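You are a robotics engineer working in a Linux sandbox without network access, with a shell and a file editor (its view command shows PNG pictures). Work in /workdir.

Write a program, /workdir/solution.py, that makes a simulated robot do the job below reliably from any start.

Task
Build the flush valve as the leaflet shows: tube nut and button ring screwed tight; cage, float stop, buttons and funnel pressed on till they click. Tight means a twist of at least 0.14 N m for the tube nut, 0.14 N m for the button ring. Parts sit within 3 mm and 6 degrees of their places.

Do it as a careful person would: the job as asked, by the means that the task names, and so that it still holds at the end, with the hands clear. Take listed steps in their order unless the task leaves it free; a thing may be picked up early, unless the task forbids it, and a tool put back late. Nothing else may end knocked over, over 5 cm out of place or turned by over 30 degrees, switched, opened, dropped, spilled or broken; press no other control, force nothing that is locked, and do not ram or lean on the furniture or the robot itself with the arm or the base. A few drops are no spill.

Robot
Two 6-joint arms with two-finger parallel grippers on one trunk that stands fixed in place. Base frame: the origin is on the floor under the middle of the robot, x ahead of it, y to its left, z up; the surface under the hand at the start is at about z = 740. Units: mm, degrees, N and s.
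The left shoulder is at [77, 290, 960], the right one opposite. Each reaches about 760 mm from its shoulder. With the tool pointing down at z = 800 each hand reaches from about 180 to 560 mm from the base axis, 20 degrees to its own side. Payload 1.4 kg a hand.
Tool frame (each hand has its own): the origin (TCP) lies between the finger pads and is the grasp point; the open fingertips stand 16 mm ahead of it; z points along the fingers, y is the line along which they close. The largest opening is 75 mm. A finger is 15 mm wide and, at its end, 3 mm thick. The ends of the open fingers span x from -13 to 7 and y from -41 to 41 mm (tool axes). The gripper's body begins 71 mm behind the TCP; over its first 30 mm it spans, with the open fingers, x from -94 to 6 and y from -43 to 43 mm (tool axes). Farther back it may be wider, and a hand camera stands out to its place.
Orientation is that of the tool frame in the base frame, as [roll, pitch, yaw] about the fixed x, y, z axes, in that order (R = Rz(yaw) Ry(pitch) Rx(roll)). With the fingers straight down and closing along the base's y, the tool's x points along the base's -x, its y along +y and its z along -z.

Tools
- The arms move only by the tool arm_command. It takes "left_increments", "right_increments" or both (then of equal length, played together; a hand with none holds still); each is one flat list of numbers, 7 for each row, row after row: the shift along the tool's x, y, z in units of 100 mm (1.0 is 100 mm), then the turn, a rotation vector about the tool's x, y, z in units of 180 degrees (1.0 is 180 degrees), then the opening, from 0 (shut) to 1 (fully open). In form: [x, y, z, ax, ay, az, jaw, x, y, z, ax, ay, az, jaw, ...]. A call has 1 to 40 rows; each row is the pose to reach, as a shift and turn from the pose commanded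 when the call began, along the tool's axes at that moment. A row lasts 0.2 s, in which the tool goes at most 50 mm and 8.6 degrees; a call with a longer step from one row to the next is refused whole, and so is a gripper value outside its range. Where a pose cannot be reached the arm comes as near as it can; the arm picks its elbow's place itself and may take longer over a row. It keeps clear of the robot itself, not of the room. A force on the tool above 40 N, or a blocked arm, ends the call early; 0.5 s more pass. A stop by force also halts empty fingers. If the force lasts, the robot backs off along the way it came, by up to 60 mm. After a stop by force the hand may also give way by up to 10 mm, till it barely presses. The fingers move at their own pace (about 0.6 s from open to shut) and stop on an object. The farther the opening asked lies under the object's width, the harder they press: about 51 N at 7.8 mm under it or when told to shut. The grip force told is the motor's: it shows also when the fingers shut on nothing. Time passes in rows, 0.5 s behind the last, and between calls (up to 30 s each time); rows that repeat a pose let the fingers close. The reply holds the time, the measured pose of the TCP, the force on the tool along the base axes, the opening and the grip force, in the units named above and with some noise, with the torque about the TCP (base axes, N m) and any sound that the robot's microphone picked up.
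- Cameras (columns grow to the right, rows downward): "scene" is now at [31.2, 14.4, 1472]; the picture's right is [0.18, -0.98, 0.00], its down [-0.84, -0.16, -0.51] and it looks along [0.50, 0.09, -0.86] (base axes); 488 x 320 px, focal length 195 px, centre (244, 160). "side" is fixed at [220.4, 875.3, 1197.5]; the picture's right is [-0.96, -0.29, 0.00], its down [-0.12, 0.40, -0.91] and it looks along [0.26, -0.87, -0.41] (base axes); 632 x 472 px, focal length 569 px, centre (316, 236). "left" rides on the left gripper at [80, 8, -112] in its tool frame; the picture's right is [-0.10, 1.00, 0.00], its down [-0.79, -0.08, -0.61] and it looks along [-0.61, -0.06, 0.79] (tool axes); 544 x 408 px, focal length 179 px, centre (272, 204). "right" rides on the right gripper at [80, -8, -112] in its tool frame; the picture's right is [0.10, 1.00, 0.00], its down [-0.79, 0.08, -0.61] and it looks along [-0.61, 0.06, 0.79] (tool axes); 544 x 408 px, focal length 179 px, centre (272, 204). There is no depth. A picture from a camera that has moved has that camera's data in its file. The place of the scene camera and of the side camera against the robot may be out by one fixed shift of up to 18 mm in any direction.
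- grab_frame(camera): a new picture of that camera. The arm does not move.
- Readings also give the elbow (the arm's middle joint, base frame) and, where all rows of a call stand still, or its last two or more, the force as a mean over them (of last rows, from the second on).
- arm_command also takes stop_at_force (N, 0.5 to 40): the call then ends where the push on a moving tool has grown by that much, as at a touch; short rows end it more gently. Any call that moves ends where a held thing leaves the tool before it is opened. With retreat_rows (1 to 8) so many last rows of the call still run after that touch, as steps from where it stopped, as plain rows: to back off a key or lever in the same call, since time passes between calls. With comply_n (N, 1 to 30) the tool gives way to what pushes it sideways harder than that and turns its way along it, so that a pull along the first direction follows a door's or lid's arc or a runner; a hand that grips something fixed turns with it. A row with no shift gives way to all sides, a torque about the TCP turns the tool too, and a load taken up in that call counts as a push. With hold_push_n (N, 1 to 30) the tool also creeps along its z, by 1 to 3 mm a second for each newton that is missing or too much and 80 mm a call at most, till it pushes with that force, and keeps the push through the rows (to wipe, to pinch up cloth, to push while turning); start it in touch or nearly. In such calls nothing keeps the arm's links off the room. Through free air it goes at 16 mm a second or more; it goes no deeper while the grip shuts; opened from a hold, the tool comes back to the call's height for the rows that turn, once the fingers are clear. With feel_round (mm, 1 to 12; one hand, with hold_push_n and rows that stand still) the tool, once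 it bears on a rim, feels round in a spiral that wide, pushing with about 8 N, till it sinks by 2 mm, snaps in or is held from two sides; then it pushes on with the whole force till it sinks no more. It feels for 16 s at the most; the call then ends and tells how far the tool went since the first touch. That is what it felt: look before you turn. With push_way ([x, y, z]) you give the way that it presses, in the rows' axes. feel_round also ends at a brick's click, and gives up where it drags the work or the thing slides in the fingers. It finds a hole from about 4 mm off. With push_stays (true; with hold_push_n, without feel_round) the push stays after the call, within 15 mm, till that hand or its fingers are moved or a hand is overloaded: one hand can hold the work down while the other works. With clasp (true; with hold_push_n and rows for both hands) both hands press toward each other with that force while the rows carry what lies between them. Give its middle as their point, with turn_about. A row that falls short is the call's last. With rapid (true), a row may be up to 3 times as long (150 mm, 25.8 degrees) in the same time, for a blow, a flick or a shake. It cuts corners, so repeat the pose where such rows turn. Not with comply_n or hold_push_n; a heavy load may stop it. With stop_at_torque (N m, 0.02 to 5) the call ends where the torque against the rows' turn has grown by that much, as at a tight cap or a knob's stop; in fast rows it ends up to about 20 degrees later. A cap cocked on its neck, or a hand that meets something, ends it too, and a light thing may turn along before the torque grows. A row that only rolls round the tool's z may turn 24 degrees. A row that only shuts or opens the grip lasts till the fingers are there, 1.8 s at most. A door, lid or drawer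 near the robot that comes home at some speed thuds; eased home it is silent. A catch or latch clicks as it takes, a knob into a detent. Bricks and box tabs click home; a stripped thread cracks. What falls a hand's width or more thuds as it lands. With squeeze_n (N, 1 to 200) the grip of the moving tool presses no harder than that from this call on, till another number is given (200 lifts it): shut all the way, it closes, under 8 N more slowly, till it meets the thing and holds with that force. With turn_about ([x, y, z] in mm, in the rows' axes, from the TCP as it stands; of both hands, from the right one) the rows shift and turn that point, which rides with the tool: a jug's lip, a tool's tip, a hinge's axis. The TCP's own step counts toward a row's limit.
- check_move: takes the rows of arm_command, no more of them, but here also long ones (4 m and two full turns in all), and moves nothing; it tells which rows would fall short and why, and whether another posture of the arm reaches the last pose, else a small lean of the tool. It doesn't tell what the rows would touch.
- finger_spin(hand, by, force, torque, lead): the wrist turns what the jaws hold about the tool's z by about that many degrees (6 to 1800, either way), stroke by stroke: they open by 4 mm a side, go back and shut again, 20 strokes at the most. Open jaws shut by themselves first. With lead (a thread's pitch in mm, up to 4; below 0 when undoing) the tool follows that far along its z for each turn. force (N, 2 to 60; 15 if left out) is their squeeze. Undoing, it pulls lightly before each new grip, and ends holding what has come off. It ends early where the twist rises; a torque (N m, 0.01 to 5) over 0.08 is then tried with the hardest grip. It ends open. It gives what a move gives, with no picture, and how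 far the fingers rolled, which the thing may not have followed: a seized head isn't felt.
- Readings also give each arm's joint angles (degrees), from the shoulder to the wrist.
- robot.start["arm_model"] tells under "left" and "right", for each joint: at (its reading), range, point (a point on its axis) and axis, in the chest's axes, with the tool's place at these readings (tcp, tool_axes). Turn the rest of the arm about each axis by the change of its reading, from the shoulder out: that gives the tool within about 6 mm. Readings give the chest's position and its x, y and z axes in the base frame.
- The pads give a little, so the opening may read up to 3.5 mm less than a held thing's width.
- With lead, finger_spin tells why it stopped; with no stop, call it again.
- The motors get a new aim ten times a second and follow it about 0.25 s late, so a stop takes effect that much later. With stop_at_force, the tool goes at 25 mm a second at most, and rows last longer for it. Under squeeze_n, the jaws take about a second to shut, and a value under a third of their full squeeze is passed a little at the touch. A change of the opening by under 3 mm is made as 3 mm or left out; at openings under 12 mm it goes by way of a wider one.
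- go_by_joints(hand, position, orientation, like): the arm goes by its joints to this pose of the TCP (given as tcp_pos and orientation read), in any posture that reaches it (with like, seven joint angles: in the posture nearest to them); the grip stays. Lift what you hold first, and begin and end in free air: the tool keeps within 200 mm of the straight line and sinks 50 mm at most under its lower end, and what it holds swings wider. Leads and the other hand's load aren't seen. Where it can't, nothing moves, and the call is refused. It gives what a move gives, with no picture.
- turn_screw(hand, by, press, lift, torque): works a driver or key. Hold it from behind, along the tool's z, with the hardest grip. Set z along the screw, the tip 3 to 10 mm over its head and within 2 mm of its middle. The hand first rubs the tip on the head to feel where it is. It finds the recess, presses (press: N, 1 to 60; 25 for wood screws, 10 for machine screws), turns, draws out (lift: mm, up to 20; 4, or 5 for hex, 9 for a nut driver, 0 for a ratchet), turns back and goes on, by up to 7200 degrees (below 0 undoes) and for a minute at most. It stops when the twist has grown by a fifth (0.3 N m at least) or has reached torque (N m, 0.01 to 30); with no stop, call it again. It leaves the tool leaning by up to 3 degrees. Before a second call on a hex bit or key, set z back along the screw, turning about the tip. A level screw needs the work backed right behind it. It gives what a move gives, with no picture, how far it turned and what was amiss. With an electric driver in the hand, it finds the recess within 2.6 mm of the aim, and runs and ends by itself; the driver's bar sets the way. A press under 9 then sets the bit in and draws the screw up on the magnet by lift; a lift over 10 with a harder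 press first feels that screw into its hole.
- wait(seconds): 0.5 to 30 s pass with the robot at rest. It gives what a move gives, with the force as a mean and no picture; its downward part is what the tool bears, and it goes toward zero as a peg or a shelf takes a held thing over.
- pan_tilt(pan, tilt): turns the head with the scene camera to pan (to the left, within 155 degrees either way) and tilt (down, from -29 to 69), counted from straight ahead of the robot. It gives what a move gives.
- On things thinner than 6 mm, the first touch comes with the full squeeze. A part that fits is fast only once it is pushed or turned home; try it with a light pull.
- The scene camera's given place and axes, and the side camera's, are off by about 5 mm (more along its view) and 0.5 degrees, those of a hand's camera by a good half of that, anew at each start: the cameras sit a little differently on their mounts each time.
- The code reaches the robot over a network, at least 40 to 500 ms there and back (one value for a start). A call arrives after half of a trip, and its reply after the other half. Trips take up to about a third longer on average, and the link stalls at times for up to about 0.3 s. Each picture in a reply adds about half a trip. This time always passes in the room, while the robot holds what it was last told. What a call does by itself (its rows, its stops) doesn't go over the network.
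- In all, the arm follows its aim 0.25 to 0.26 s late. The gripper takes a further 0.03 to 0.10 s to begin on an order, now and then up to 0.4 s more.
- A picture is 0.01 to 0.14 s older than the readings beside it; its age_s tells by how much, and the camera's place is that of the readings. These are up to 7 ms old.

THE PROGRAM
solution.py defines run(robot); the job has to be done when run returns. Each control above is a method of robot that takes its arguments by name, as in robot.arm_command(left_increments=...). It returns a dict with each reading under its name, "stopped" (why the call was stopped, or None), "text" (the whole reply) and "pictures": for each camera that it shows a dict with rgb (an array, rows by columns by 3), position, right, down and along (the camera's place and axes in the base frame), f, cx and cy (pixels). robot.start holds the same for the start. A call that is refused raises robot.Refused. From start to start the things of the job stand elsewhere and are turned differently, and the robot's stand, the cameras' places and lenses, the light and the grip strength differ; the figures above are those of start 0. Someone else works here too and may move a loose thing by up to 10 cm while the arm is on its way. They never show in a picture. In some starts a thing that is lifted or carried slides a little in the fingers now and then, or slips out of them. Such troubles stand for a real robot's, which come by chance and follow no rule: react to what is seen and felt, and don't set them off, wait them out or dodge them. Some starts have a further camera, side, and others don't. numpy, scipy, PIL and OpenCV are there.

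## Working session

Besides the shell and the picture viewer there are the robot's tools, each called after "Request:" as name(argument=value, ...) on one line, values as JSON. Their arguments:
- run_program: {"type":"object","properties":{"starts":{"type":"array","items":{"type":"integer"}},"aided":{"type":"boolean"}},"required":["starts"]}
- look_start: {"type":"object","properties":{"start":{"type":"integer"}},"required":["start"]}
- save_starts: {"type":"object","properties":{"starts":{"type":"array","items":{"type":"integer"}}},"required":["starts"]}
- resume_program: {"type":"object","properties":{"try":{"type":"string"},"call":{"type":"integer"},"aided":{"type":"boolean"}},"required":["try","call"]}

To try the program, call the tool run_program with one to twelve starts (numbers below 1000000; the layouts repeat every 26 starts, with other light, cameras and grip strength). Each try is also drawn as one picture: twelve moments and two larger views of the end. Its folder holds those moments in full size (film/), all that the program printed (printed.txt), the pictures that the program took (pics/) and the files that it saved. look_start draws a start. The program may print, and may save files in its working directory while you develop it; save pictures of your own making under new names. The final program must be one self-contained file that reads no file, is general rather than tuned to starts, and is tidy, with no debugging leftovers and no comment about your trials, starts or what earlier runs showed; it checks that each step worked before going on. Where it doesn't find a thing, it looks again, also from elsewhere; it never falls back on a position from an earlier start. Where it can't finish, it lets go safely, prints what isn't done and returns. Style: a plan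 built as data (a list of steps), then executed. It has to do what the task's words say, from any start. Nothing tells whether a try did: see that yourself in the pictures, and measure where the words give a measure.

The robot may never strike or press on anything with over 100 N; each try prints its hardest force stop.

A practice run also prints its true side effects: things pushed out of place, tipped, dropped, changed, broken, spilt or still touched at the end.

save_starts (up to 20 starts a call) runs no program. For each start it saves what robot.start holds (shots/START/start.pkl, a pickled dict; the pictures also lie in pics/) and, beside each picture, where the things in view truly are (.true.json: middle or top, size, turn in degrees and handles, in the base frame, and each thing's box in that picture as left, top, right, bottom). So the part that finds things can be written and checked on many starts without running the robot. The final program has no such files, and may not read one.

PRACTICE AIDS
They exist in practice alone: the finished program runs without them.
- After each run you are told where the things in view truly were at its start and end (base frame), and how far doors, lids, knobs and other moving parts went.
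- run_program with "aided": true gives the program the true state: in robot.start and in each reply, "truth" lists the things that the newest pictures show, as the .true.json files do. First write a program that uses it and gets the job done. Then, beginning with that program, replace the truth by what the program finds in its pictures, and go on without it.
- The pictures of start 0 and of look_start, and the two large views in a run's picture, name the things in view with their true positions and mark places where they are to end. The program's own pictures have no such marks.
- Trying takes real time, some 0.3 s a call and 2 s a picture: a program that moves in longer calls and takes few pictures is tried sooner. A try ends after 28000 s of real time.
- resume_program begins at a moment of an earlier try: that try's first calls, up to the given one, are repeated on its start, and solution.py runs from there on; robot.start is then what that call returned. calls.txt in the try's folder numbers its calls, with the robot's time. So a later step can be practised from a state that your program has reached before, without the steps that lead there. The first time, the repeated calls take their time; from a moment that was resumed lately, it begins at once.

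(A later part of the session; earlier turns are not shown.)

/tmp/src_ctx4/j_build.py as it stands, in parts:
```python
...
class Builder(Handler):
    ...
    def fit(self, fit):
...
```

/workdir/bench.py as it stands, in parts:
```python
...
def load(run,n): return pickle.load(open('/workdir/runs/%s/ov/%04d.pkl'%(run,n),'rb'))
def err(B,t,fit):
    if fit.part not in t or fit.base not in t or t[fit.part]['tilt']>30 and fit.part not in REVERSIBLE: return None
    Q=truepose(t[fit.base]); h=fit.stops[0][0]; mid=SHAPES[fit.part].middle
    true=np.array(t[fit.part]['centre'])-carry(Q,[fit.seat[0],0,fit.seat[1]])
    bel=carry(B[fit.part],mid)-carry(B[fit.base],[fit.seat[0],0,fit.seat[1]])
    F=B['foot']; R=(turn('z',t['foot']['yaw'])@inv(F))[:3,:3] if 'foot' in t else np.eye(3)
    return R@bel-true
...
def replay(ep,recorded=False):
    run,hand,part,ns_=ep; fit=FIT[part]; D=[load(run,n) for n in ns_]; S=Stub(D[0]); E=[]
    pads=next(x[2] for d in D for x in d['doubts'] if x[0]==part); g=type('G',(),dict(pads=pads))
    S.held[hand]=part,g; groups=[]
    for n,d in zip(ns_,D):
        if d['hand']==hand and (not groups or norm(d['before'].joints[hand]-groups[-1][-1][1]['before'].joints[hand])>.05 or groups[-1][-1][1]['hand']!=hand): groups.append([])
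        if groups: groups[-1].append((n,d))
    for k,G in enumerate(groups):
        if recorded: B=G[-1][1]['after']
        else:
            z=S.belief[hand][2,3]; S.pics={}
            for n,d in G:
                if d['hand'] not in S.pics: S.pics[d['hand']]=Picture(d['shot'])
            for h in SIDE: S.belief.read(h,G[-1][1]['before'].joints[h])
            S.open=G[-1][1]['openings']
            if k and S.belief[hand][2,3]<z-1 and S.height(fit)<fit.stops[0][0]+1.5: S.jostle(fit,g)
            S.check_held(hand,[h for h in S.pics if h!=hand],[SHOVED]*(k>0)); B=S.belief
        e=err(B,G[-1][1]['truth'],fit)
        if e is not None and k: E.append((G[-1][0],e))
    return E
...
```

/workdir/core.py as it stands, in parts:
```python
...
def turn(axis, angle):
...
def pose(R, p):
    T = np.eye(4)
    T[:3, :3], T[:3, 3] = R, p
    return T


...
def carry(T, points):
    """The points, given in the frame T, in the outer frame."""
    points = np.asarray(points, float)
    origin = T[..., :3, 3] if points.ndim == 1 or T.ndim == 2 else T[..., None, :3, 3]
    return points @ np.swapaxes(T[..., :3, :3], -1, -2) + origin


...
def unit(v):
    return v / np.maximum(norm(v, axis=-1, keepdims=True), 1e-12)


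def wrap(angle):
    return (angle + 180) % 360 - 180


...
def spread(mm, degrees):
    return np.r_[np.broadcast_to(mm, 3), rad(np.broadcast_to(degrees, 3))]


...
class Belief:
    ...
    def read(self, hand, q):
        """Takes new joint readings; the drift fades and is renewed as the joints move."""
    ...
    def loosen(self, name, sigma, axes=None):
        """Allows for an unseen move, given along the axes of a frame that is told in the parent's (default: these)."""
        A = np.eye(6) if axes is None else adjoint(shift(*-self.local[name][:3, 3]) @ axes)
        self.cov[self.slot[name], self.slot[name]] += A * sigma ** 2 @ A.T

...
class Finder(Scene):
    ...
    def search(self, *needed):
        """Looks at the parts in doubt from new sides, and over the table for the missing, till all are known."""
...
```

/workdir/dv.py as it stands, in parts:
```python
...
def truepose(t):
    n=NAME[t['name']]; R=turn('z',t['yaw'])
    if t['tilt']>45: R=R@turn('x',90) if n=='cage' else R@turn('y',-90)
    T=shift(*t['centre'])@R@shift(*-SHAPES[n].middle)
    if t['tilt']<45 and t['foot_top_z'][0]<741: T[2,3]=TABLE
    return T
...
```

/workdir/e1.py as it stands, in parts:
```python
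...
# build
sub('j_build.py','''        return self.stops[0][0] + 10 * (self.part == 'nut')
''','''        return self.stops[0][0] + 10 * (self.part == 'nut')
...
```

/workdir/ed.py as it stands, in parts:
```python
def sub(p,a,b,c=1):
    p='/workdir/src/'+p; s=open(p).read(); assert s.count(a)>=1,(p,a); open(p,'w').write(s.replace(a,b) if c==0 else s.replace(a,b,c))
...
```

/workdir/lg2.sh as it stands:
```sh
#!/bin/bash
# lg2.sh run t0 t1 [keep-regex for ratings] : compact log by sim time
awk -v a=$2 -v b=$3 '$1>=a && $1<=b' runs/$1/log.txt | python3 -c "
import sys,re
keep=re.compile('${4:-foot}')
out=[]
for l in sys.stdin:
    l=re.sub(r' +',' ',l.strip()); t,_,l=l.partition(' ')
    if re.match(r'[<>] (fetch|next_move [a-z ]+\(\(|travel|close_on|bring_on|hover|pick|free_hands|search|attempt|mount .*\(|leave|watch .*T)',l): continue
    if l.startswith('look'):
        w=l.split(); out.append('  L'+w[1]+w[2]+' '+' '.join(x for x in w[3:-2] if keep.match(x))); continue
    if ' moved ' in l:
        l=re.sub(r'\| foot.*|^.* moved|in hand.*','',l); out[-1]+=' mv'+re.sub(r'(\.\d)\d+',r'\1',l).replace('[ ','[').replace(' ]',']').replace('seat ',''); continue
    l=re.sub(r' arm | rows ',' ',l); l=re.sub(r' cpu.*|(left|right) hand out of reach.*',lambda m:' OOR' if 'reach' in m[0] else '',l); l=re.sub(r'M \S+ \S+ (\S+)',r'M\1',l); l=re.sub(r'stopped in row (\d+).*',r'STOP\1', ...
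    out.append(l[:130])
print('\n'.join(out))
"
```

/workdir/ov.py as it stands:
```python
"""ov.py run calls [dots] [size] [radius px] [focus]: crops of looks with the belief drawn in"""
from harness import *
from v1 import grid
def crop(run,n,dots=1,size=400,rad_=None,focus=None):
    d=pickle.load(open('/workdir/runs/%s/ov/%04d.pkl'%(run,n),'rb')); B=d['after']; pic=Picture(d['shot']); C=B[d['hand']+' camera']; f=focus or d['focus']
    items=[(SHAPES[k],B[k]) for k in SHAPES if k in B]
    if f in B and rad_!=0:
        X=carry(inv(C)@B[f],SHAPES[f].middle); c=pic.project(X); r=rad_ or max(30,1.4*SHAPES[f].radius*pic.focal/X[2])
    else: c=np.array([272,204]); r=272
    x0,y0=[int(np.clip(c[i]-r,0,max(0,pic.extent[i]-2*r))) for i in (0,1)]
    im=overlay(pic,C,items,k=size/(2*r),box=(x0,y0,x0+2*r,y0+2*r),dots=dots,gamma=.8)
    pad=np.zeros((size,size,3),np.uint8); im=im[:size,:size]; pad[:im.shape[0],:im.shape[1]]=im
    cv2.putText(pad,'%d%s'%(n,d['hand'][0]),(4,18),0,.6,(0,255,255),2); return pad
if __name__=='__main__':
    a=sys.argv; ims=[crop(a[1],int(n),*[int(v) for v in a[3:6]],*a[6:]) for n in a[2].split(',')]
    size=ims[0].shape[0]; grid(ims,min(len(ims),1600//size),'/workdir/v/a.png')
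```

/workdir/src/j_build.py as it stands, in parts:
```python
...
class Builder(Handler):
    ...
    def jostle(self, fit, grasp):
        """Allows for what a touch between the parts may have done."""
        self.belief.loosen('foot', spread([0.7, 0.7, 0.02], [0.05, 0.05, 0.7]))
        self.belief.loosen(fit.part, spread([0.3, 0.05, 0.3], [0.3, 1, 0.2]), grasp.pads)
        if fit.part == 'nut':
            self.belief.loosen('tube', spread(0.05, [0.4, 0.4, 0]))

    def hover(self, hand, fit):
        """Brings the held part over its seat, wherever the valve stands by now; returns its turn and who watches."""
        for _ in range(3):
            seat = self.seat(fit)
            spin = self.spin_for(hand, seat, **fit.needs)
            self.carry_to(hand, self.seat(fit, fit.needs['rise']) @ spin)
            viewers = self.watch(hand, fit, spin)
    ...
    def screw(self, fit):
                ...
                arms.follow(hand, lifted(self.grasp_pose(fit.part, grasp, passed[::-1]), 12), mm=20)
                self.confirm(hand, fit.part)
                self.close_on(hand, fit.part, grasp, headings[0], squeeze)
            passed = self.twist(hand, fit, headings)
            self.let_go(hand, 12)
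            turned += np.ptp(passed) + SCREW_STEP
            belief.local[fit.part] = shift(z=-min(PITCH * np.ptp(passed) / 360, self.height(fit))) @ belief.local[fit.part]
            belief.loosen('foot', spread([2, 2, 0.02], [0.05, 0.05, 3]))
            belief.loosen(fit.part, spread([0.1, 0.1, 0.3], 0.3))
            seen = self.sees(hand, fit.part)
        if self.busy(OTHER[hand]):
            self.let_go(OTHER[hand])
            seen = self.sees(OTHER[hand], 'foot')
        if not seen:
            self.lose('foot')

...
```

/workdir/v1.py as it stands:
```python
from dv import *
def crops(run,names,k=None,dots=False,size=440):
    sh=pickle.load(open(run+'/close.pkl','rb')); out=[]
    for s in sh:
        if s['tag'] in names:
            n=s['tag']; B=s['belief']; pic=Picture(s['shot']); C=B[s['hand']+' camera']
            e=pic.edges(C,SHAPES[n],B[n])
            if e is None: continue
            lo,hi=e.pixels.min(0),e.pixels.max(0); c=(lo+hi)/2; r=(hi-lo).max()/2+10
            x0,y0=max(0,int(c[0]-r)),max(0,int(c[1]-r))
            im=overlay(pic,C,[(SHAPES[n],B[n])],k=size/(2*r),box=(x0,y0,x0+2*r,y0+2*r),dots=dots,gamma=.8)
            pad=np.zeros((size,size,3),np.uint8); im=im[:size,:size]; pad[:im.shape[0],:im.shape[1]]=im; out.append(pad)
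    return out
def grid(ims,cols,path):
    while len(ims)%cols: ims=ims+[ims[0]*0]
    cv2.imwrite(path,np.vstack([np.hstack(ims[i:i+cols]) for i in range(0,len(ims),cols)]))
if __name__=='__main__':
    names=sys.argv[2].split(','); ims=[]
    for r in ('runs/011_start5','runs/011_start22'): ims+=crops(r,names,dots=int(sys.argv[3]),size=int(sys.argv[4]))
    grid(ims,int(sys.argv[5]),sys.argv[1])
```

```bash
cd /workdir && cat > t47.py <<'E'
"""true offsets of tube / cover / funnel in the foot's frame over a run"""
from bench import *
np.set_printoptions(precision=1,suppress=True,linewidth=200)
def rel(last,k):
    Ft=truepose(last['foot']); return carry(inv(Ft),last[k]['centre'])
for run in sys.argv[2:]:
    last={}; prev=None
    marks={}
    for l in open('/workdir/runs/%s/log.txt'%run):
        m=re.search(r'> (mount|screw|press|twist) (.*)',l)
        if m: cur=m[1]+' '+m[2][:18]
        m=re.search(r'  look . #(\d+)',l)
        if m: marks[int(m[1])]=locals().get('cur','')
    fs=sorted(glob.glob('/workdir/runs/%s/ov/*.pkl'%run))
    for f in (fs if sys.argv[1]=='all' else fs[-25:]):
        n=int(f[-8:-4]); d=load(run,n); last.update(d['truth'])
        if not all(k in d['truth'] for k in('foot','tube')) and f!=fs[-1]: continue
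        s=rel(last,'tube')
        if norm(s[:2]-[64,0])>12: continue
        key=np.r_[s[:2],min(last['tube']['tilt'],180-last['tube']['tilt'])]
        if (sys.argv[1]=='all' and (prev is None or abs(key-prev).max()>1.4)) or f==fs[-1]:
            prev=key; print(run,n,marks.get(n),'tube',s,last['tube']['tilt'],'cover',rel(last,'cover')[:2],'yaw %d'%wrap(last['cover']['yaw']-last['foot']['yaw']),'funnel',rel(last,'funnel'),last['funnel']['tilt'],'cage',rel(last,'cage')[:2])
E
python3 t47.py all 032_start89 030_start68 | cut -c1-170; python3 t47.py end $(ls runs | grep -E "^0(29|32)")
```

```text
032_start89 105 mount tube tube [ 63.6   2.  113.2] 0 cover [-283.5  -54.1] yaw -86 funnel [-330.6 -278.    13.2] 0 cage [ 297.9 -128. ]
032_start89 109 mount tube tube [ 65.6  -0.  106.2] 0 cover [-283.5  -54.1] yaw -86 funnel [-330.6 -278.    13.2] 0 cage [ 297.9 -128. ]
032_start89 112 mount tube tube [ 63.6   1.  105.2] 0 cover [-283.5  -54.1] yaw -86 funnel [-330.6 -278.    13.2] 0 cage [ 297.9 -128. ]
032_start89 115 mount tube tube [ 64.6  -1.  104.2] 0 cover [-283.5  -54.1] yaw -86 funnel [-330.6 -278.    13.2] 0 cage [ 297.9 -128. ]
032_start89 125 mount tube tube [62.6 -0.1 83.2] 0 cover [-283.5  -54.1] yaw -86 funnel [-330.6 -278.    13.2] 0 cage [ 297.9 -128. ]
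032_start89 208 mount nut tube [64.6 -0.  83.2] 0 cover [-282.5  -58.2] yaw -85 funnel [-325.7 -282.8   13.2] 0 cage [ 300.  -121.9]
032_start89 836 twist left button ring [ tube [62.6 -0.1 83.2] 0 cover [25.6 -0.7] yaw -1 funnel [-333.5 -281.    13.2] 0 cage [-0.4 -0.2]
032_start89 930 twist left button ring [ tube [63.8 -3.4 83.2] 3 cover [26.2 -2.3] yaw -6 funnel [-292.1 -326.1   13.2] 0 cage [-0.4 -0.4]
032_start89 1215 press right funnel tube [63.2  0.5 83.2] 0 cover [25.7  0.7] yaw -1 funnel [ 63.2   0.5 151.2] 0 cage [-0.6  0.6]
030_start68 134 mount tube tube [ 62.6  -1.  121.2] 0 cover [-441.4 -365. ] yaw -167 funnel [-334.4 -133.    13.2] 0 cage [ 193.6 -174. ]
030_start68 139 mount tube tube [ 61.6   1.  105.2] 0 cover [-441.4 -365. ] yaw -167 funnel [-334.4 -133.    13.2] 0 cage [ 193.6 -174. ]
030_start68 143 mount tube tube [ 64.6   0.  106.2] 0 cover [-441.4 -365. ] yaw -167 funnel [-334.4 -133.    13.2] 0 cage [ 193.6 -174. ]
030_start68 923 mount cover tube [62.6  1.1 83.2] 0 cover [23.6  0.7] yaw 0 funnel [-337.6 -125.    13.2] 0 cage [-0.4  0.2]
030_start68 1055 twist left button ring [ tube [63.6 -1.  83.2] 1 cover [25.6 -1.3] yaw -3 funnel [-338.6 -125.    13.2] 0 cage [-0.4  0.2]
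030_start68 1136 twist left button ring [ tube [63.3 -4.3 84.2] 4 cover [26.  -3.2] yaw -7 funnel [-321.6 -168.4   13.2] 0 cage [-0.5  0.1]
030_start68 1461 mount funnel tube [64.1 -2.2 83.2] 3 cover [25.9 -2.2] yaw -4 funnel [ 64.6  -6.2 152.2] 1 cage [-0.5  0.1]
030_start68 1477 press right funnel tube [63.1 -2.3 83.2] 1 cover [26.8 -1.1] yaw -3 funnel [ 64.2  -3.2 151.2] 1 cage [-0.5  0.1]
030_start68 1495 press left funnel tube [63.1 -0.4 83.2] 0 cover [26.7  0.2] yaw 0 funnel [ 64.   -0.2 151.2] 0 cage [-0.5 -0.1]
029_start52 1515 press left funnel tube [63.2  0.5 83.2] 0 cover [25.9 -0.3] yaw 1 funnel [ 63.2   0.5 151.2] 0 cage [-0.4 -0.4]
029_start53 424 mount seal tube [63.6 -0.  83.2] 0 cover [192.2 -31.8] yaw 171 funnel [425.3 -37.7  13.2] 0 cage [-251.    90.5]
029_start54 1157 press right funnel tube [63.7  0.8 83.2] 0 cover [26.6  0.6] yaw -1 funnel [ 63.7   0.8 151.2] 0 cage [-0.5  0.2]
029_start55 1222 press left funnel tube [63.5 -0.5 83.2] 0 cover [25.9 -0. ] yaw -2 funnel [ 63.5  -0.5 151.2] 0 cage [-0.4 -0.6]
029_start57 1090 press right funnel tube [63.8  0.8 83.2] 0 cover [25.6  0.8] yaw 0 funnel [ 63.8   0.8 151.2] 0 cage [-0.5  0.1]
029_start58 1248 press left funnel tube [63.8  0.8 83.2] 180 cover [25.7 -0.2] yaw -1 funnel [ 63.8   0.8 151.2] 0 cage [-0.5  0.1]
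029_start61 1138 press right funnel tube [63.3  0.5 83.2] 0 cover [25.9 -0. ] yaw 0 funnel [ 63.3   0.5 151.2] 0 cage [-0.6  0.4]
032_start56 1209 press right funnel tube [63.8 -0.2 83.2] 0 cover [25.6  0.5] yaw -1 funnel [ 63.8  -0.2 151.2] 0 cage [-0.5  0.2]
032_start70 1256 press right funnel tube [63.6 -0.9 83.2] 0 cover [25.6  0.1] yaw -1 funnel [ 63.7   0.1 151.2] 0 cage [-0.4  0.5]
032_start72 1513 press left funnel tube [63.6 -1.1 83.2] 0 cover [25.7 -0.8] yaw -1 funnel [ 63.6  -1.1 151.2] 0 cage [-0.6 -0.9]
032_start73 1189 press right funnel tube [62.7  0.7 83.2] 0 cover [25.6  0.5] yaw 0 funnel [ 63.7   0.8 151.2] 0 cage [-0.5  0.2]
032_start75 1213 press right funnel tube [64.  -0.1 83.2] 0 cover [25.7 -0.2] yaw -1 funnel [ 64.   -0.1 151.2] 0 cage [0.1 0.1]
032_start89 1215 press right funnel tube [63.2  0.5 83.2] 0 cover [25.7  0.7] yaw -1 funnel [ 63.2   0.5 151.2] 0 cage [-0.6  0.6]
032_start90 1295 mount large button tube [63.7 -0.2 83.2] 1 cover [25.7 -0.8] yaw -2 funnel [244.5 124.8  13.2] 0 cage [-0.4  0.4]
```

```bash
cd /workdir && python3 t47.py all $(ls runs | grep -E "^0(29|32)") | grep -v "mount tube" | awk '{$1=substr($1,2,2)"/"substr($1,10); print}' | sed -E 's/funnel \[.*//; s/cover \[[^]]*\]//' | cut -c1-100
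```

```text
29/52 142 mount nut tube [64.6 0. 83.2] 0  yaw 94 
29/52 185 twist left nut [90..30] tube [62.6 0.1 83.2] 0  yaw 94 
29/52 784 mount side float tube [64.6 0. 83.2] 0  yaw 93 
29/52 1083 twist left button ring [ tube [63.5 -4.3 84.2] 4  yaw -7 
29/52 1138 mount small button tube [64.3 -2.2 83.2] 2  yaw -5 
29/52 1175 mount large button tube [64. 1.7 83.2] 1  yaw 2 
29/52 1435 press right large button tube [63.2 -0.4 83.2] 0  yaw 0 
29/52 1515 press left funnel tube [63.2 0.5 83.2] 0  yaw 1 
29/53 165 mount nut tube [65.6 0. 83.2] 1  yaw 169 
29/53 179 mount nut tube [63.6 0. 83.2] 0  yaw 170 
29/53 424 mount seal tube [63.6 -0. 83.2] 0  yaw 171 
29/54 953 twist right button ring tube [64.1 -3.2 83.2] 4  yaw -5 
29/54 1157 press right funnel tube [63.7 0.8 83.2] 0  yaw -1 
29/55 1058 twist left button ring [ tube [64. -3.4 84.2] 4  yaw -7 
29/55 1222 press left funnel tube [63.5 -0.5 83.2] 0  yaw -2 
29/57 157 mount nut tube [63.6 1. 83.2] 0  yaw -90 
29/57 875 twist right button ring tube [63.2 -3.3 83.2] 3  yaw -5 
29/57 952 press left small button tube [63. -1.3 83.2] 2  yaw -4 
29/57 1061 mount funnel tube [63.8 0.8 83.2] 0  yaw 0 
29/57 1090 press right funnel tube [63.8 0.8 83.2] 0  yaw 0 
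29/58 980 twist left button ring [ tube [63.2 -3.3 84.2] 176  yaw -6 
29/58 1232 mount funnel tube [63. -1.3 83.2] 178  yaw -3 
29/58 1248 press left funnel tube [63.8 0.8 83.2] 180  yaw -1 
29/61 253 twist right nut [15..-75 tube [62.6 0.8 83.2] 0  yaw 62 
29/61 940 twist right button ring tube [63.8 -3.4 83.2] 3  yaw -6 
29/61 1138 press right funnel tube [63.3 0.5 83.2] 0  yaw 0 
32/56 155 mount nut tube [65.6 -1. 83.2] 2  yaw 103 
32/56 159 mount nut tube [62.6 0.1 83.2] 0  yaw 103 
32/56 265 twist left nut [90..-15] tube [64.6 1. 83.2] 0  yaw 103 
32/56 400 twist left nut [90..-15] tube [63.6 -1. 83.2] 0  yaw 103 
32/56 441 twist left nut [90..-15] tube [63.6 1. 83.2] 0  yaw 104 
32/56 912 mount button ring tube [64.6 -1. 83.2] 0  yaw -1 
32/56 964 twist left button ring [ tube [64.6 1. 83.2] 0  yaw 0 
32/56 1050 twist left button ring [ tube [63.2 -4.3 83.2] 4  yaw -7 
32/56 1135 mount large button tube [63. -2.3 83.2] 2  yaw -4 
32/56 1209 press right funnel tube [63.8 -0.2 83.2] 0  yaw -1 
32/70 154 mount nut tube [62.2 1. 83.2] 1  yaw -136 
32/70 159 mount nut tube [63.9 -0.5 83.2] 0  yaw -136 
32/70 195 mount nut tube [63.4 1.7 83.2] 2  yaw -136 
32/70 199 mount nut tube [65.3 1.3 83.2] 2  yaw -136 
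32/70 204 mount nut tube [63.9 -0.5 83.2] 0  yaw -136 
32/70 1059 twist right button ring tube [63.5 -3.9 84.2] 4  yaw -6 
32/70 1171 mount large button tube [63.6 -1.9 83.2] 3  yaw -4 
32/70 1256 press right funnel tube [63.6 -0.9 83.2] 0  yaw -1 
32/72 190 mount nut tube [66.7 -2. 83.2] 3  yaw -72 
32/72 197 mount nut tube [63.7 -1.1 83.2] 0  yaw -72 
32/72 273 twist left nut [105..15] tube [63.7 0.8 83.2] 0  yaw -70 
32/72 409 twist left nut [105..15] tube [63.8 -1.2 83.2] 0  yaw -70 
32/72 430 twist left nut [105..15] tube [63.2 0.5 83.2] 0  yaw -65 
32/72 965 twist left button ring [ tube [64.7 -0.3 83.2] 0  yaw 0 
32/72 1023 twist left button ring [ tube [63.3 -2.3 83.2] 3  yaw -5 
32/72 1444 press right large button tube [63.3 0.9 83.2] 0  yaw -1 
32/72 1513 press left funnel tube [63.6 -1.1 83.2] 0  yaw -1 
32/73 172 mount nut tube [60.6 0.1 83.2] 2  yaw -1 
32/73 181 mount nut tube [59.6 1.1 84.2] 4  yaw -1 
32/73 191 mount nut tube [62.6 0.1 83.2] 0  yaw -1 
32/73 205 mount nut tube [62.6 1. 85.2] 2  yaw 0 
32/73 214 mount nut tube [63.6 0. 83.2] 0  yaw 0 
32/73 220 mount nut tube [61.6 1. 83.2] 2  yaw 0 
32/73 225 mount nut tube [63.6 -1. 83.2] 0  yaw -1 
32/73 276 twist left nut [90..-30] tube [64.6 1. 83.2] 0  yaw -1 
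32/73 424 twist left nut [90..-30] tube [63.6 -0.9 83.2] 0  yaw -2 
32/73 679 mount cage tube [63.7 1.1 83.2] 0  yaw -2 
32/73 730 mount side float tube [63.6 -0.9 83.2] 0  yaw -2 
32/73 784 press left float stop tube [63.6 1. 83.2] 0  yaw 0 
32/73 1005 twist left button ring [ tube [63.2 -4.3 84.2] 4  yaw -7 
32/73 1156 mount funnel tube [64.8 -0.1 83.2] 1  yaw -1 
32/73 1170 mount funnel tube [62.8 0.7 83.2] 0  yaw 0 
32/73 1189 press right funnel tube [62.7 0.7 83.2] 0  yaw 0 
32/75 275 mount nut tube [60.4 -0. 83.2] 2  yaw -48 
32/75 283 mount nut tube [63.3 0.5 83.2] 0  yaw -48 
32/75 1030 twist right button ring tube [63.7 -3.3 84.2] 4  yaw -6 
32/75 1170 press right funnel tube [63.3 -2.3 83.2] 2  yaw -4 
32/75 1213 press right funnel tube [64. -0.1 83.2] 0  yaw -1 
32/89 208 mount nut tube [64.6 -0. 83.2] 0  yaw -85 
32/89 836 twist left button ring [ tube [62.6 -0.1 83.2] 0  yaw -1 
32/89 930 twist left button ring [ tube [63.8 -3.4 83.2] 3  yaw -6 
32/89 1215 press right funnel tube [63.2 0.5 83.2] 0  yaw -1 
32/90 963 twist right button ring tube [64. -3.4 84.2] 4  yaw -6 
32/90 1138 press left large button tube [64.1 -2.2 83.2] 2  yaw -4 
32/90 1166 mount large button tube [63.7 -0.2 83.2] 1  yaw -2 
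32/90 1295 mount large button tube [63.7 -0.2 83.2] 1  yaw -2 
```

```bash
cd /workdir && cat src/f_arms.py
```

```text
# ---------------------------------------------------------------- moving the arms

COMPLIANCE = np.array([0.8, 0.82, 0.82, 2.9, 6.3, 6.3])      # degrees per N m
FRICTION = np.array([0.13, 0.4, 0.27, 0.3, 0.17, 0.19])      # degrees by which a joint trails its command
FULL_OPENING = 75.0


class Trouble(Exception):
    """A step went wrong in a way that another attempt may mend."""


class NoWay(Trouble):
    """No free path leads to where a hand should go."""


def ease(path, mm, degrees):
    """Where along a dense list of poses the rows fall (as fractional indices), starting and ending at half pace."""
    step = inv(path[:-1]) @ path[1:]
    angle = deg(np.arccos(((np.trace(step, axis1=1, axis2=2) - 2) / 2).clip(-1, 1)))
    length = np.r_[0, np.maximum(norm(step[:, :3, 3], axis=1) / mm, angle / degrees).cumsum()]
    pace = np.r_[0.5, np.ones(max(int(np.ceil(length[-1] - 1)), 0)), 0.5] if length[-1] > 0.5 else np.ones(1)
    return np.interp(pace.cumsum() / pace.sum() * length[-1], length, np.arange(len(path)))


class Arms:
    """Sends rows, keeps track of the commanded poses and hands the readings to the belief."""

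    def __init__(self, robot, belief):
        self.robot, self.belief, self.reply = robot, belief, robot.start
        self.aim = {hand: self.read_pose(hand) for hand in SIDE}
        self.jaw = {hand: min(self.opening(hand), FULL_OPENING) for hand in SIDE}
        self.sense = {hand: np.zeros(6) for hand in SIDE}      # the way that each joint has last turned
        self.bias = {hand: np.zeros(6) for hand in SIDE}       # command less reading, apart from friction and load
        self.trust = dict.fromkeys(SIDE, 1.0)                  # how much the last move's outcome tells of the bias
        self.loaded = dict.fromkeys(SIDE, False)
        self.astray = set()                                    # hands whose commanded pose is only roughly known
        self.heard = ''
        self.take(robot.start)

    def read_pose(self, hand):
        R = Rotation.from_euler('xyz', self.reply[hand + '_orientation'], degrees=True)
        return pose(R.as_matrix(), self.reply[hand + '_tcp_pos'])

    def joints(self, hand):
        return self.belief.joints[hand]

    def opening(self, hand):
        return self.reply[hand + '_opening']

    def load(self, hand):
        """Force and torque on the tool."""
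        force = self.reply.get(hand + '_mean force') or self.reply[hand + '_contact_force']
        return np.r_[force, self.reply[hand + '_ft_torque']]

    def take(self, reply):
        self.reply = reply
        self.heard += ''.join(line for line in reply['text'].splitlines() if line.startswith('heard'))
        for hand in SIDE:
            self.belief.read(hand, joints_for(hand, self.read_pose(hand)))

    def send(self, hand, joints, hold=1, **options):
        """Commands a list of joint angles, row by row; tells whether the arm was let run to the end."""
        poses = [self.aim[hand]]
        for T in links(hand, np.clip(joints, JOINT_MIN - 3, JOINT_MAX + 0.5))[-1]:
            x = log(inv(poses[-1]) @ T)
            count = int(max(norm(x[:3]) / 48, deg(norm(x[3:])) / 8.3)) + 1
            poses += list(between(poses[-1], T, np.arange(1, count + 1) / count))
        return self.play(hand, poses[1:] + poses[-1:] * hold, **options)

    def play(self, hand, poses, may_stop=False, **options):
        for first in range(0, len(poses), 40):
            rows = [np.r_[log(inv(self.aim[hand]) @ T) / np.repeat([100, np.pi], 3), self.jaw[hand] / FULL_OPENING]
                    for T in poses[first:first + 40]]
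            self.take(self.robot.arm_command(**{hand + '_increments': np.ravel(rows).tolist()}, **options))
            self.aim[hand] = poses[first + len(rows) - 1]
            if self.reply['stopped']:
                self.start_afresh(hand)
                if not may_stop:
                    raise Trouble(self.reply['stopped'])
                return False
            if 'as far as the arm can' in self.reply['text']:
                self.astray.add(hand)
                return False
        return True

    def start_afresh(self, hand):
        """Takes the pose that is read for the one that is commanded."""
        self.aim[hand], self.loaded[hand], self.trust[hand] = self.read_pose(hand), False, 1.0
        self.bias[hand], self.sense[hand] = np.zeros((2, 6))
        self.astray.discard(hand)

    def commanded(self, hand):
        return joints_for(hand, self.aim[hand])

    def lead(self, hand, q):
        """The commands that take the joints through the readings q against their friction."""
        if hand in self.astray and not self.loaded[hand]:
            self.start_afresh(hand)
        sense, now, rows = np.zeros(6), self.joints(hand), []
        if not self.loaded[hand]:
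            shown = (self.commanded(hand) - now - FRICTION * self.sense[hand]).clip(-5, 5)
            self.bias[hand] += self.trust[hand] * (shown - self.bias[hand])
        self.trust[hand] = 0.4 + 0.6 * np.tanh(abs(q[-1] - now).max() / 6)
        for goal in q:
            sense, now = sense + (np.sign(goal - now) - sense) * (1 - np.exp(-abs(goal - now) / (0.6 * FRICTION))), goal
            rows.append(goal + self.bias[hand] + FRICTION * sense)
        self.sense[hand] = sense
        return np.array(rows)

    def sweep(self, hand, stations):
        """Moves by the joints through free air."""
        if hand in self.astray:
            self.start_afresh(hand)
        self.sense[hand] = np.tanh(stations[-1] - ([self.joints(hand)] + stations)[-2])
        stations = [self.commanded(hand), *stations[:-1], stations[-1] + FRICTION * self.sense[hand]]
        rows = [a + (b - a) * at / 40 for a, b in zip(stations, stations[1:])
                for at in ease(links(hand, np.linspace(a, b, 41))[-1], 42, 7.5)]
        self.loaded[hand], self.trust[hand] = False, 1.0
        if not self.send(hand, rows):
            raise NoWay('the %s hand falls short on its way' % hand)

    def pushing(self, hand, q, point, force):
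        """The commands with which a point of the tool pushes down with a force, where at q it would just touch."""
        points, axes, T = joint_screws(hand, q)
        return q - force * COMPLIANCE * np.cross(axes, carry(T, point)[..., None, :] - points)[..., 2] / 1000

    def follow(self, hand, path, mm=12.0, degrees=7.0, hold=1, touch=False, **options):
        """Takes the true tool along a dense list of poses.

        touch tells that the move may end against something, so that the next one begins by taking the load off.
        """
        at, q = ease(path, mm, degrees), self.belief.reach(hand, path)
        rows = self.lead(hand, np.stack([np.interp(at, np.arange(len(path)), column) for column in q.T], 1))
        self.loaded[hand] = touch
        return self.send(hand, rows, hold, **options)

    def line(self, hand, T, **options):
        """Takes the true tool straight to T."""
        return self.follow(hand, between(self.belief[hand], T, np.linspace(0, 1, 9)), **options)

    def bear(self, hand, q, point, forces, hold=2, **options):
        """Pushes down with these forces in turn."""
        self.loaded[hand] = True
        return self.send(hand, self.pushing(hand, q, point, np.reshape(forces, (-1, 1))), hold, **options)

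    def grip(self, hand, opening, squeeze=200):
        self.jaw[hand] = float(np.clip(opening, 0, FULL_OPENING))
        if not self.play(hand, [self.aim[hand]], may_stop=True, squeeze_n=squeeze):
            self.play(hand, [self.aim[hand]], may_stop=True)

    def steady_load(self, hand, count):
        """The mean of so many readings of force and torque."""
        loads = [self.load(hand)]
        for _ in range(count - 1):
            self.take(self.robot.wait(seconds=0.5))
            loads.append(self.load(hand))
        return np.mean(loads, axis=0)
```

```bash
cd /workdir && grep -n "Trouble" runs/032_start{72,75,73,56}/log.txt | cut -c1-140; awk '/> bring_on .* nut/{print $1; exit}' runs/032_start72/log.txt
```

```text
runs/032_start72/log.txt:408: 313.9 PRINT Trouble: the nut sticks on its way down
runs/032_start72/log.txt:1314:1196.8 PRINT Trouble: the float stop is not where it was
runs/032_start72/log.txt:2104:1988.5 PRINT Trouble: the small button does not go on
runs/032_start72/log.txt:2230:2119.8 PRINT Trouble: the small button has not clicked
runs/032_start75/log.txt:513: 398.8 PRINT Trouble: the nut sticks on its way down
runs/032_start75/log.txt:1972:1805.3 PRINT Trouble: the funnel has not clicked
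runs/032_start75/log.txt:2017:1847.7 PRINT Trouble: the funnel has not clicked
runs/032_start73/log.txt:484: 287.2 PRINT Trouble: no free way for the right hand
runs/032_start73/log.txt:544: 308.4 PRINT Trouble: no free way for the right hand
runs/032_start73/log.txt:550: 308.4 PRINT Trouble: no free way for the right hand
runs/032_start73/log.txt:556: 308.4 PRINT Trouble: no free way for the right hand
runs/032_start73/log.txt:919: 645.1 PRINT Trouble: the seal has slipped out of the fingers
runs/032_start73/log.txt:959: 666.5 PRINT Trouble: the seal is not on its base
runs/032_start73/log.txt:1951:1470.5 PRINT Trouble: the small button has not clicked
runs/032_start56/log.txt:816: 663.3 PRINT Trouble: the seal has slipped out of the fingers
runs/032_start56/log.txt:1194: 942.2 PRINT Trouble: the left hand does not get round the side float
runs/032_start56/log.txt:1213: 949.3 PRINT Trouble: the left hand does not get round the side float
243.1
```

```bash
cd /workdir && ./lg2.sh 032_start72 268 320 'tube|nuut' | cut -c1-150 | head -90
```

```text
#160 r 8 368.1 177.8 901.5 F 0 2 1 M-0.04 jaw 40.7 31.6
  Lr#162 tube:85 nuut:91 mv [0.2 -0.1 0.4] off [0.1 -1.2 106.1] tilt [-0.5 1.4] 
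  Ll#163 tube:42 nuut:53 mv [-0.1 -0.1 -0.1] off [0.0 -1.0 106.1] tilt [-0.5 1.2] 
#164 r 4 368.6 178.0 915.6 F -1 -3 -0 M-0.04 jaw 40.7 32.6
  Lr#165 tube:39 nuut:80 mv [-0.8 0.2 -0.2] off [0.7 -0.3 120.2] tilt [-0.3 -0.1] 
  Ll#166 tube:64 nuut:53 mv [-0. -0.1 -0.1] off [0.7 -0.2 120.2] tilt [-0.3 -0.1] 
#167 r 2 367.5 178.0 915.0 F -0 -1 1 M0.03 jaw 40.7 31.8
  Lr#168 tube:32 nuut:77 mv [0.7 -0.6 -0.5] off [0.1 -0.1 119.5] tilt [0. -0.1] 
  Ll#169 tube:66 nuut:56 mv [-0. -0.1 0.] off [0.0 -0.1 119.5] tilt [0.1 -0.1] 
#170 r 8 366.5 177.5 901.0 F 2 6 -0 M0.00 jaw 40.7 32.1
  Lr#172 tube:83 nuut:88 mv [0.1 -0.3 -0.5] off [-0.6 -0.7 104.8] tilt [0.5 -0.2] 
  Ll#173 tube:48 nuut:51 mv [-0. -0. 0.] off [-0.6 -0.5 104.8] tilt [0.6 -0.3] 
#174 r 5 366.4 178.3 897.9 F 1 3 0 M-0.02 jaw 40.7 32.4
  Lr#175 tube:85 nuut:94 mv [0.2 -0.1 -0.2] off [-0.2 -0.7 101.4] tilt [-0.1 -0.1] 
  Ll#176 tube:46 nuut:49 mv [-0. -0. 0.1] off [-0.3 -0.6 101.6] tilt [-0.1 -0.2] 
#177 r 9 365.7 178.4 886.8 F 0 -1 1 M-0.02 jaw 40.7 32.4
  Lr#178 tube:79 nuut:96 mv [0.4 -0.3 0.2] off [-0.4 -0.8 90.7] tilt [-0. 0.3] 
  Ll#179 tube:54 nuut:60 mv [-0.1 -0.1 0.] off [-0.4 -0.7 90.8] tilt [-0.1 0.2] 
#180 r 9 364.5 179.3 873.4 F -1 -3 0 M0.03 jaw 40.7 31.6
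  Lr#182 tube:74 nuut:84 mv [-0.7 0.2 -0.2] off [-0.3 -0.2 77.4] tilt [-0.4 -0.6] 
  Ll#183 tube:40 nuut:64 mv [-0. -0. 0.1] off [-0.3 -0.2 77.6] tilt [-0.6 -0.4] 
#184 r 9 364.2 179.0 859.7 F -2 -6 0 M0.02 jaw 40.7 31.6
  Lr#186 tube:80 nuut:94 mv [0.1 -0.1 -0.1] off [-0.8 -0.2 63.4] tilt [0.1 0.2] 
  Ll#187 tube:40 nuut:78 mv [-0. 0. 0.1] off [-0.8 -0.2 63.7] tilt [-0.2 -0.2] 
#188 r 9 366.3 182.9 859.1 F -0 -0 3 M0.01 jaw 40.7 32.0
  Lr#190 tube:26 nuut:85 mv [-0.2 0.2 0.7] off [3.5 -1.2 63.8] tilt [-1.3 1.4] 
  Ll#192 tube:47 nuut:79 mv [-0. 0.1 -0.2] off [2.1 -0.7 63.6] tilt [-2.4 2.] 
PRINT Trouble: the nut sticks on its way down
#193 r 1 {sq: 35} 366.2 182.9 858.9 F -1 -1 3 M0.03 jaw 40.7 32.3
```

```bash
cd /workdir && ./lg2.sh 032_start72 314 345 'tube|nuut' | cut -c1-150 | head -40; python3 ov.py 032_start72 186,187,190,192 1 800 110 nut
```

```text
#193 r 1 {sq: 35} 366.2 182.9 858.9 F -1 -1 3 M0.03 jaw 40.7 32.3
#194 r 3 366.2 181.9 860.9 F -0 -2 -1 M-0.01 jaw 40.7 32.3
#195 r 1 {sq: 200} 366.4 181.8 860.9 F -0 -1 -0 M0.00 jaw 49.7 0.1
#196 r 4 367.8 182.7 887.0 F -0 -0 0 M0.04 jaw 49.7 0.0
> look_on_base nut (right) (7,63.88)
  Lr#197 tube:48 mv [0. -0.1 0.] off [0. -0. 7.] tilt [0. 0.] 
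  Lr#197 tube:54 nuut:32 mv [-0.1 -0.2 0.] off [0. 0. 63.8] tilt [0. 0.] 
< look_on_base False
#198 l 31 434.6 277.7 824.4 F -0 -0 1 M0.04 jaw 18.1 0.1
> look_on_base nut {left} (7,63.88)
  Ll#200 tube:57 nuut:77 mv [0. -0.1 -0.6] off [-0.0 -0.0 6.4] tilt [-0.6 0.4] 
  Ll#200 tube:48 nuut:0 mv [-0.1 -0. -0.] off [0. 0. 63.8] tilt [0. 0.] 
< look_on_base True
> mount nut
> look_on_base nut {left} (6.47)
  Ll#201 tube:57 nuut:72 mv [-0. -0.1 -0.2] off [-0.1 -0.0 6.2] tilt [-0.6 0.5] 
< look_on_base True
> screw nut
> stroke nut
< stroke (left,G(h9.5 l-30),[105..15])
> hold_foot right [[[ 0.22 -0.97 0.13 370.06]
> seize right foot G(h42 l-25) -135.00 200
#202 r 3 367.3 181.5 933.9 F -1 -4 -1 M0.00 jaw 49.7 0.0
#203 r 1 {sq: 200} 367.3 180.6 931.3 F 1 3 1 M-0.01 jaw 27.7 0.1
```

View /workdir/v/a.png

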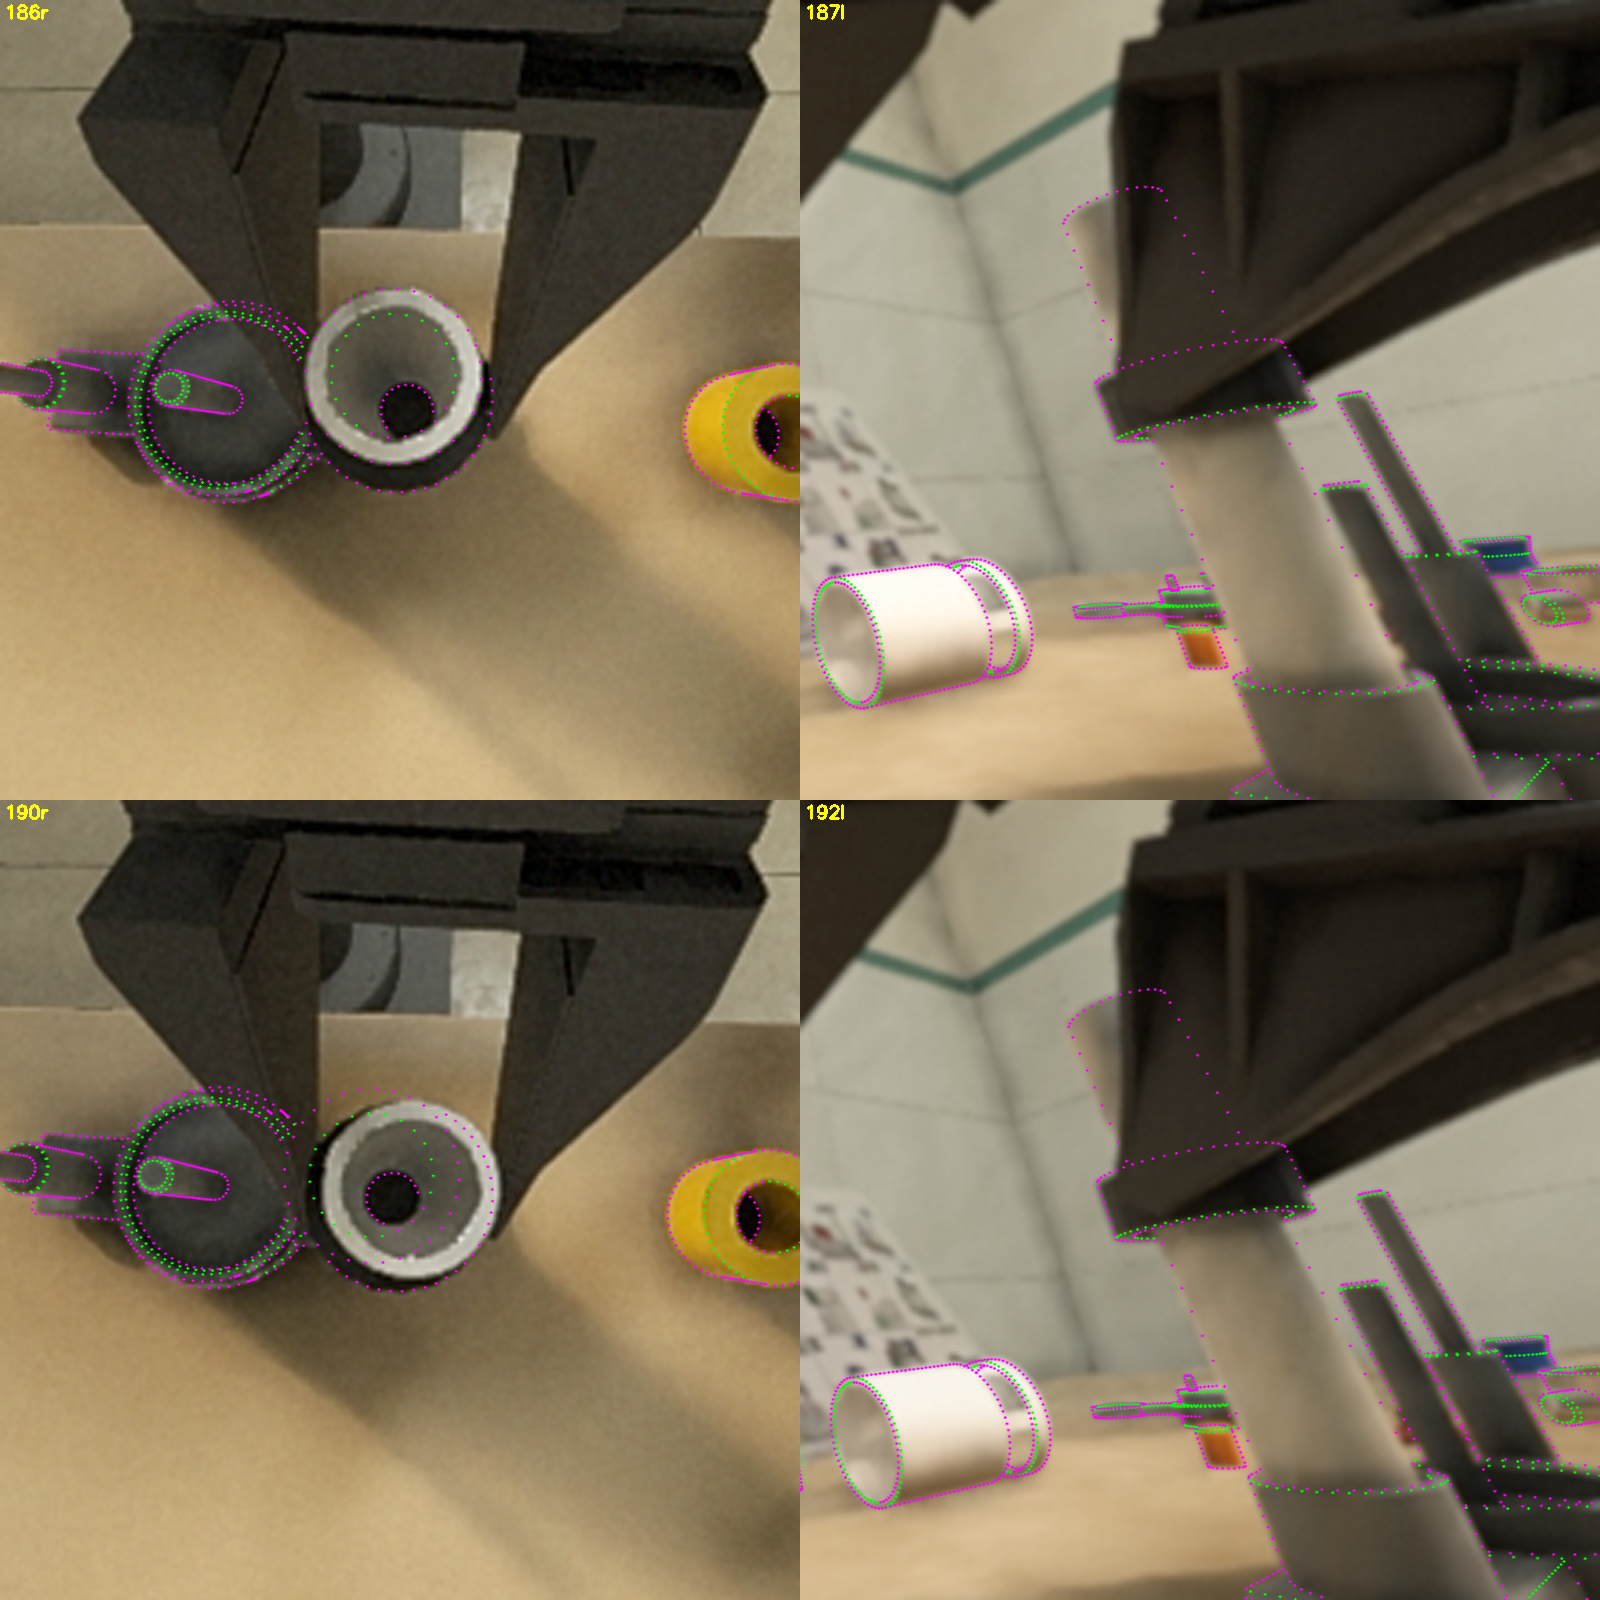

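```bash
cd /workdir && cp -r src src_bak11 && cat ed.py && python3 - <<'E'
from ed import *
sub('j_build.py','''        self.belief.loosen(fit.part, spread([0.3, 0.05, 0.3], [0.3, 1, 0.2]), grasp.pads)
        if fit.part == 'nut':
            self.belief.loosen('tube', spread(0.05, [0.4, 0.4, 0]))
''','''        self.belief.loosen(fit.part, spread([0.3, 0.05, 0.3], [0.3, 1, 0.2]), grasp.pads)
        self.sway(fit, 1.2)

    def sway(self, fit, degrees):
        """Allows for the tube's leaning in its socket, and for the cover, whose eye goes round it, turning along."""
        if {'tube', 'cover'} & {fit.part, fit.base} and self.belief.parent['tube'] == 'foot':
            self.belief.loosen('tube', spread(0.03, [degrees, degrees, 0]))
            if self.belief.parent['cover'] == 'cage':
                self.belief.loosen('cover', spread(0.03, [0, 0, 1.7 * degrees]))
''')
sub('j_build.py','''            belief.loosen(fit.part, spread([0.1, 0.1, 0.3], 0.3))
''','''            belief.loosen(fit.part, spread([0.1, 0.1, 0.3], 0.3))
            self.sway(fit, 2.5 if fit.part in self.fast else 0.6)
''')
E
python3 -c "import dv" && python3 - <<'E'
import re
s=open('/workdir/bench.py').read()
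s=s.replace("    S.held[hand]=part,g; groups=[]\n","    S.held[hand]=part,g; groups=[]\n    if fit.base=='cover' and part!='button ring' or part=='funnel': S.sway(fit,2.5); S.belief.loosen('foot',spread([1,1,.02],[.05,.05,1.5]))\n")
s=s.replace("""    Q=truepose(t[fit.base]); h=fit.stops[0][0]; mid=SHAPES[fit.part].middle
""","""    if fit.part not in REVERSIBLE and t[fit.part]['tilt']>30 or 30<t[fit.part]['tilt']<150 or 'foot' not in t: return None
    Q=truepose(t[fit.base]); h=fit.stops[0][0]; mid=SHAPES[fit.part].middle
    if fit.base=='tube':
        a=carry(truepose(t['foot']),[SOCKET_X-.3,0,16]); z=unit(np.array(t['tube']['centre'])-a); Q=pose(Rotation.align_vectors([z],[[0,0,1]])[0].as_matrix(),a)
    if fit.base=='foot': Q=truepose(t['foot'])
""")
s=s.replace("F=B['foot']; R=(turn('z',t['foot']['yaw'])@inv(F))[:3,:3] if 'foot' in t else np.eye(3)","F=B['foot']; R=(turn('z',t['foot']['yaw'])@inv(F))[:3,:3]")
open('/workdir/bench.py','w').write(s)
E
python3 bench.py rec tube,nut,funnel,small_button,large_button; time python3 bench.py new large_button,small_button,funnel
```

```text
def sub(p,a,b,c=1):
    p='/workdir/src/'+p; s=open(p).read(); assert s.count(a)>=1,(p,a); open(p,'w').write(s.replace(a,b) if c==0 else s.replace(a,b,c))
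def cut(p,a,b,new):
    p='/workdir/src/'+p; s=open(p).read(); i=s.index(a); j=s.index(b,i) if b else len(s); open(p,'w').write(s[:i]+new+s[j:])
tube         n  94 xy [ 0.9  7.4 81.9] z [0.3 0.7 7.4] bad 23.4% 30/67:3/3 32/75:19/19
nut          n 204 xy [  0.8   1.9 352.3] z [ 0.4  1.1 82.2] bad 9.8% 29/53:4/8 29/54:4/8 30/62:1/11 30/67:7/7 30/69:4/17
funnel       n  84 xy [1.1 2.4 3.4] z [0.3 0.7 1. ] bad 13.1% 29/55:1/4 30/62:4/9 30/68:1/5 32/56:3/9 32/73:2/4
small button n 146 xy [1.8 4.  5.1] z [1.2 3.2 5.2] bad 54.8% 29/52:3/8 29/54:1/7 29/58:7/16 30/62:7/11 30/68:18/19 32/70:1/2 32/72:15/19 32/73:4/4 32/89:19/19 32/90:5/16
large button n 106 xy [0.7 1.9 4.8] z [0.4 1.1 5.7] bad 9.4% 29/52:1/5 29/55:1/6 29/61:1/8 30/65:2/7 30/68:1/3 32/89:3/9 32/90:1/4
cpu 1
large button n 106 xy [0.6 1.4 2. ] z [0.5 1.2 4.2] bad 6.6% 29/57:2/5 30/62:1/4 30/65:1/7 32/70:2/4 32/89:1/9
small button n 146 xy [0.6 1.3 1.9] z [0.4 2.  3. ] bad 4.8% 29/61:1/2 32/72:1/19 32/73:3/4 32/90:2/16
funnel       n  84 xy [1.3 3.  6. ] z [0.3 0.7 0.8] bad 22.6% 29/52:1/8 29/57:2/8 29/58:3/4 29/61:3/8 30/62:4/9 30/68:1/5 32/56:1/9 32/70:1/4 32/73:1/4 32/75:2/4
cpu 271
real	2m18.195s
user	4m29.558s
sys	0m1.574s
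```

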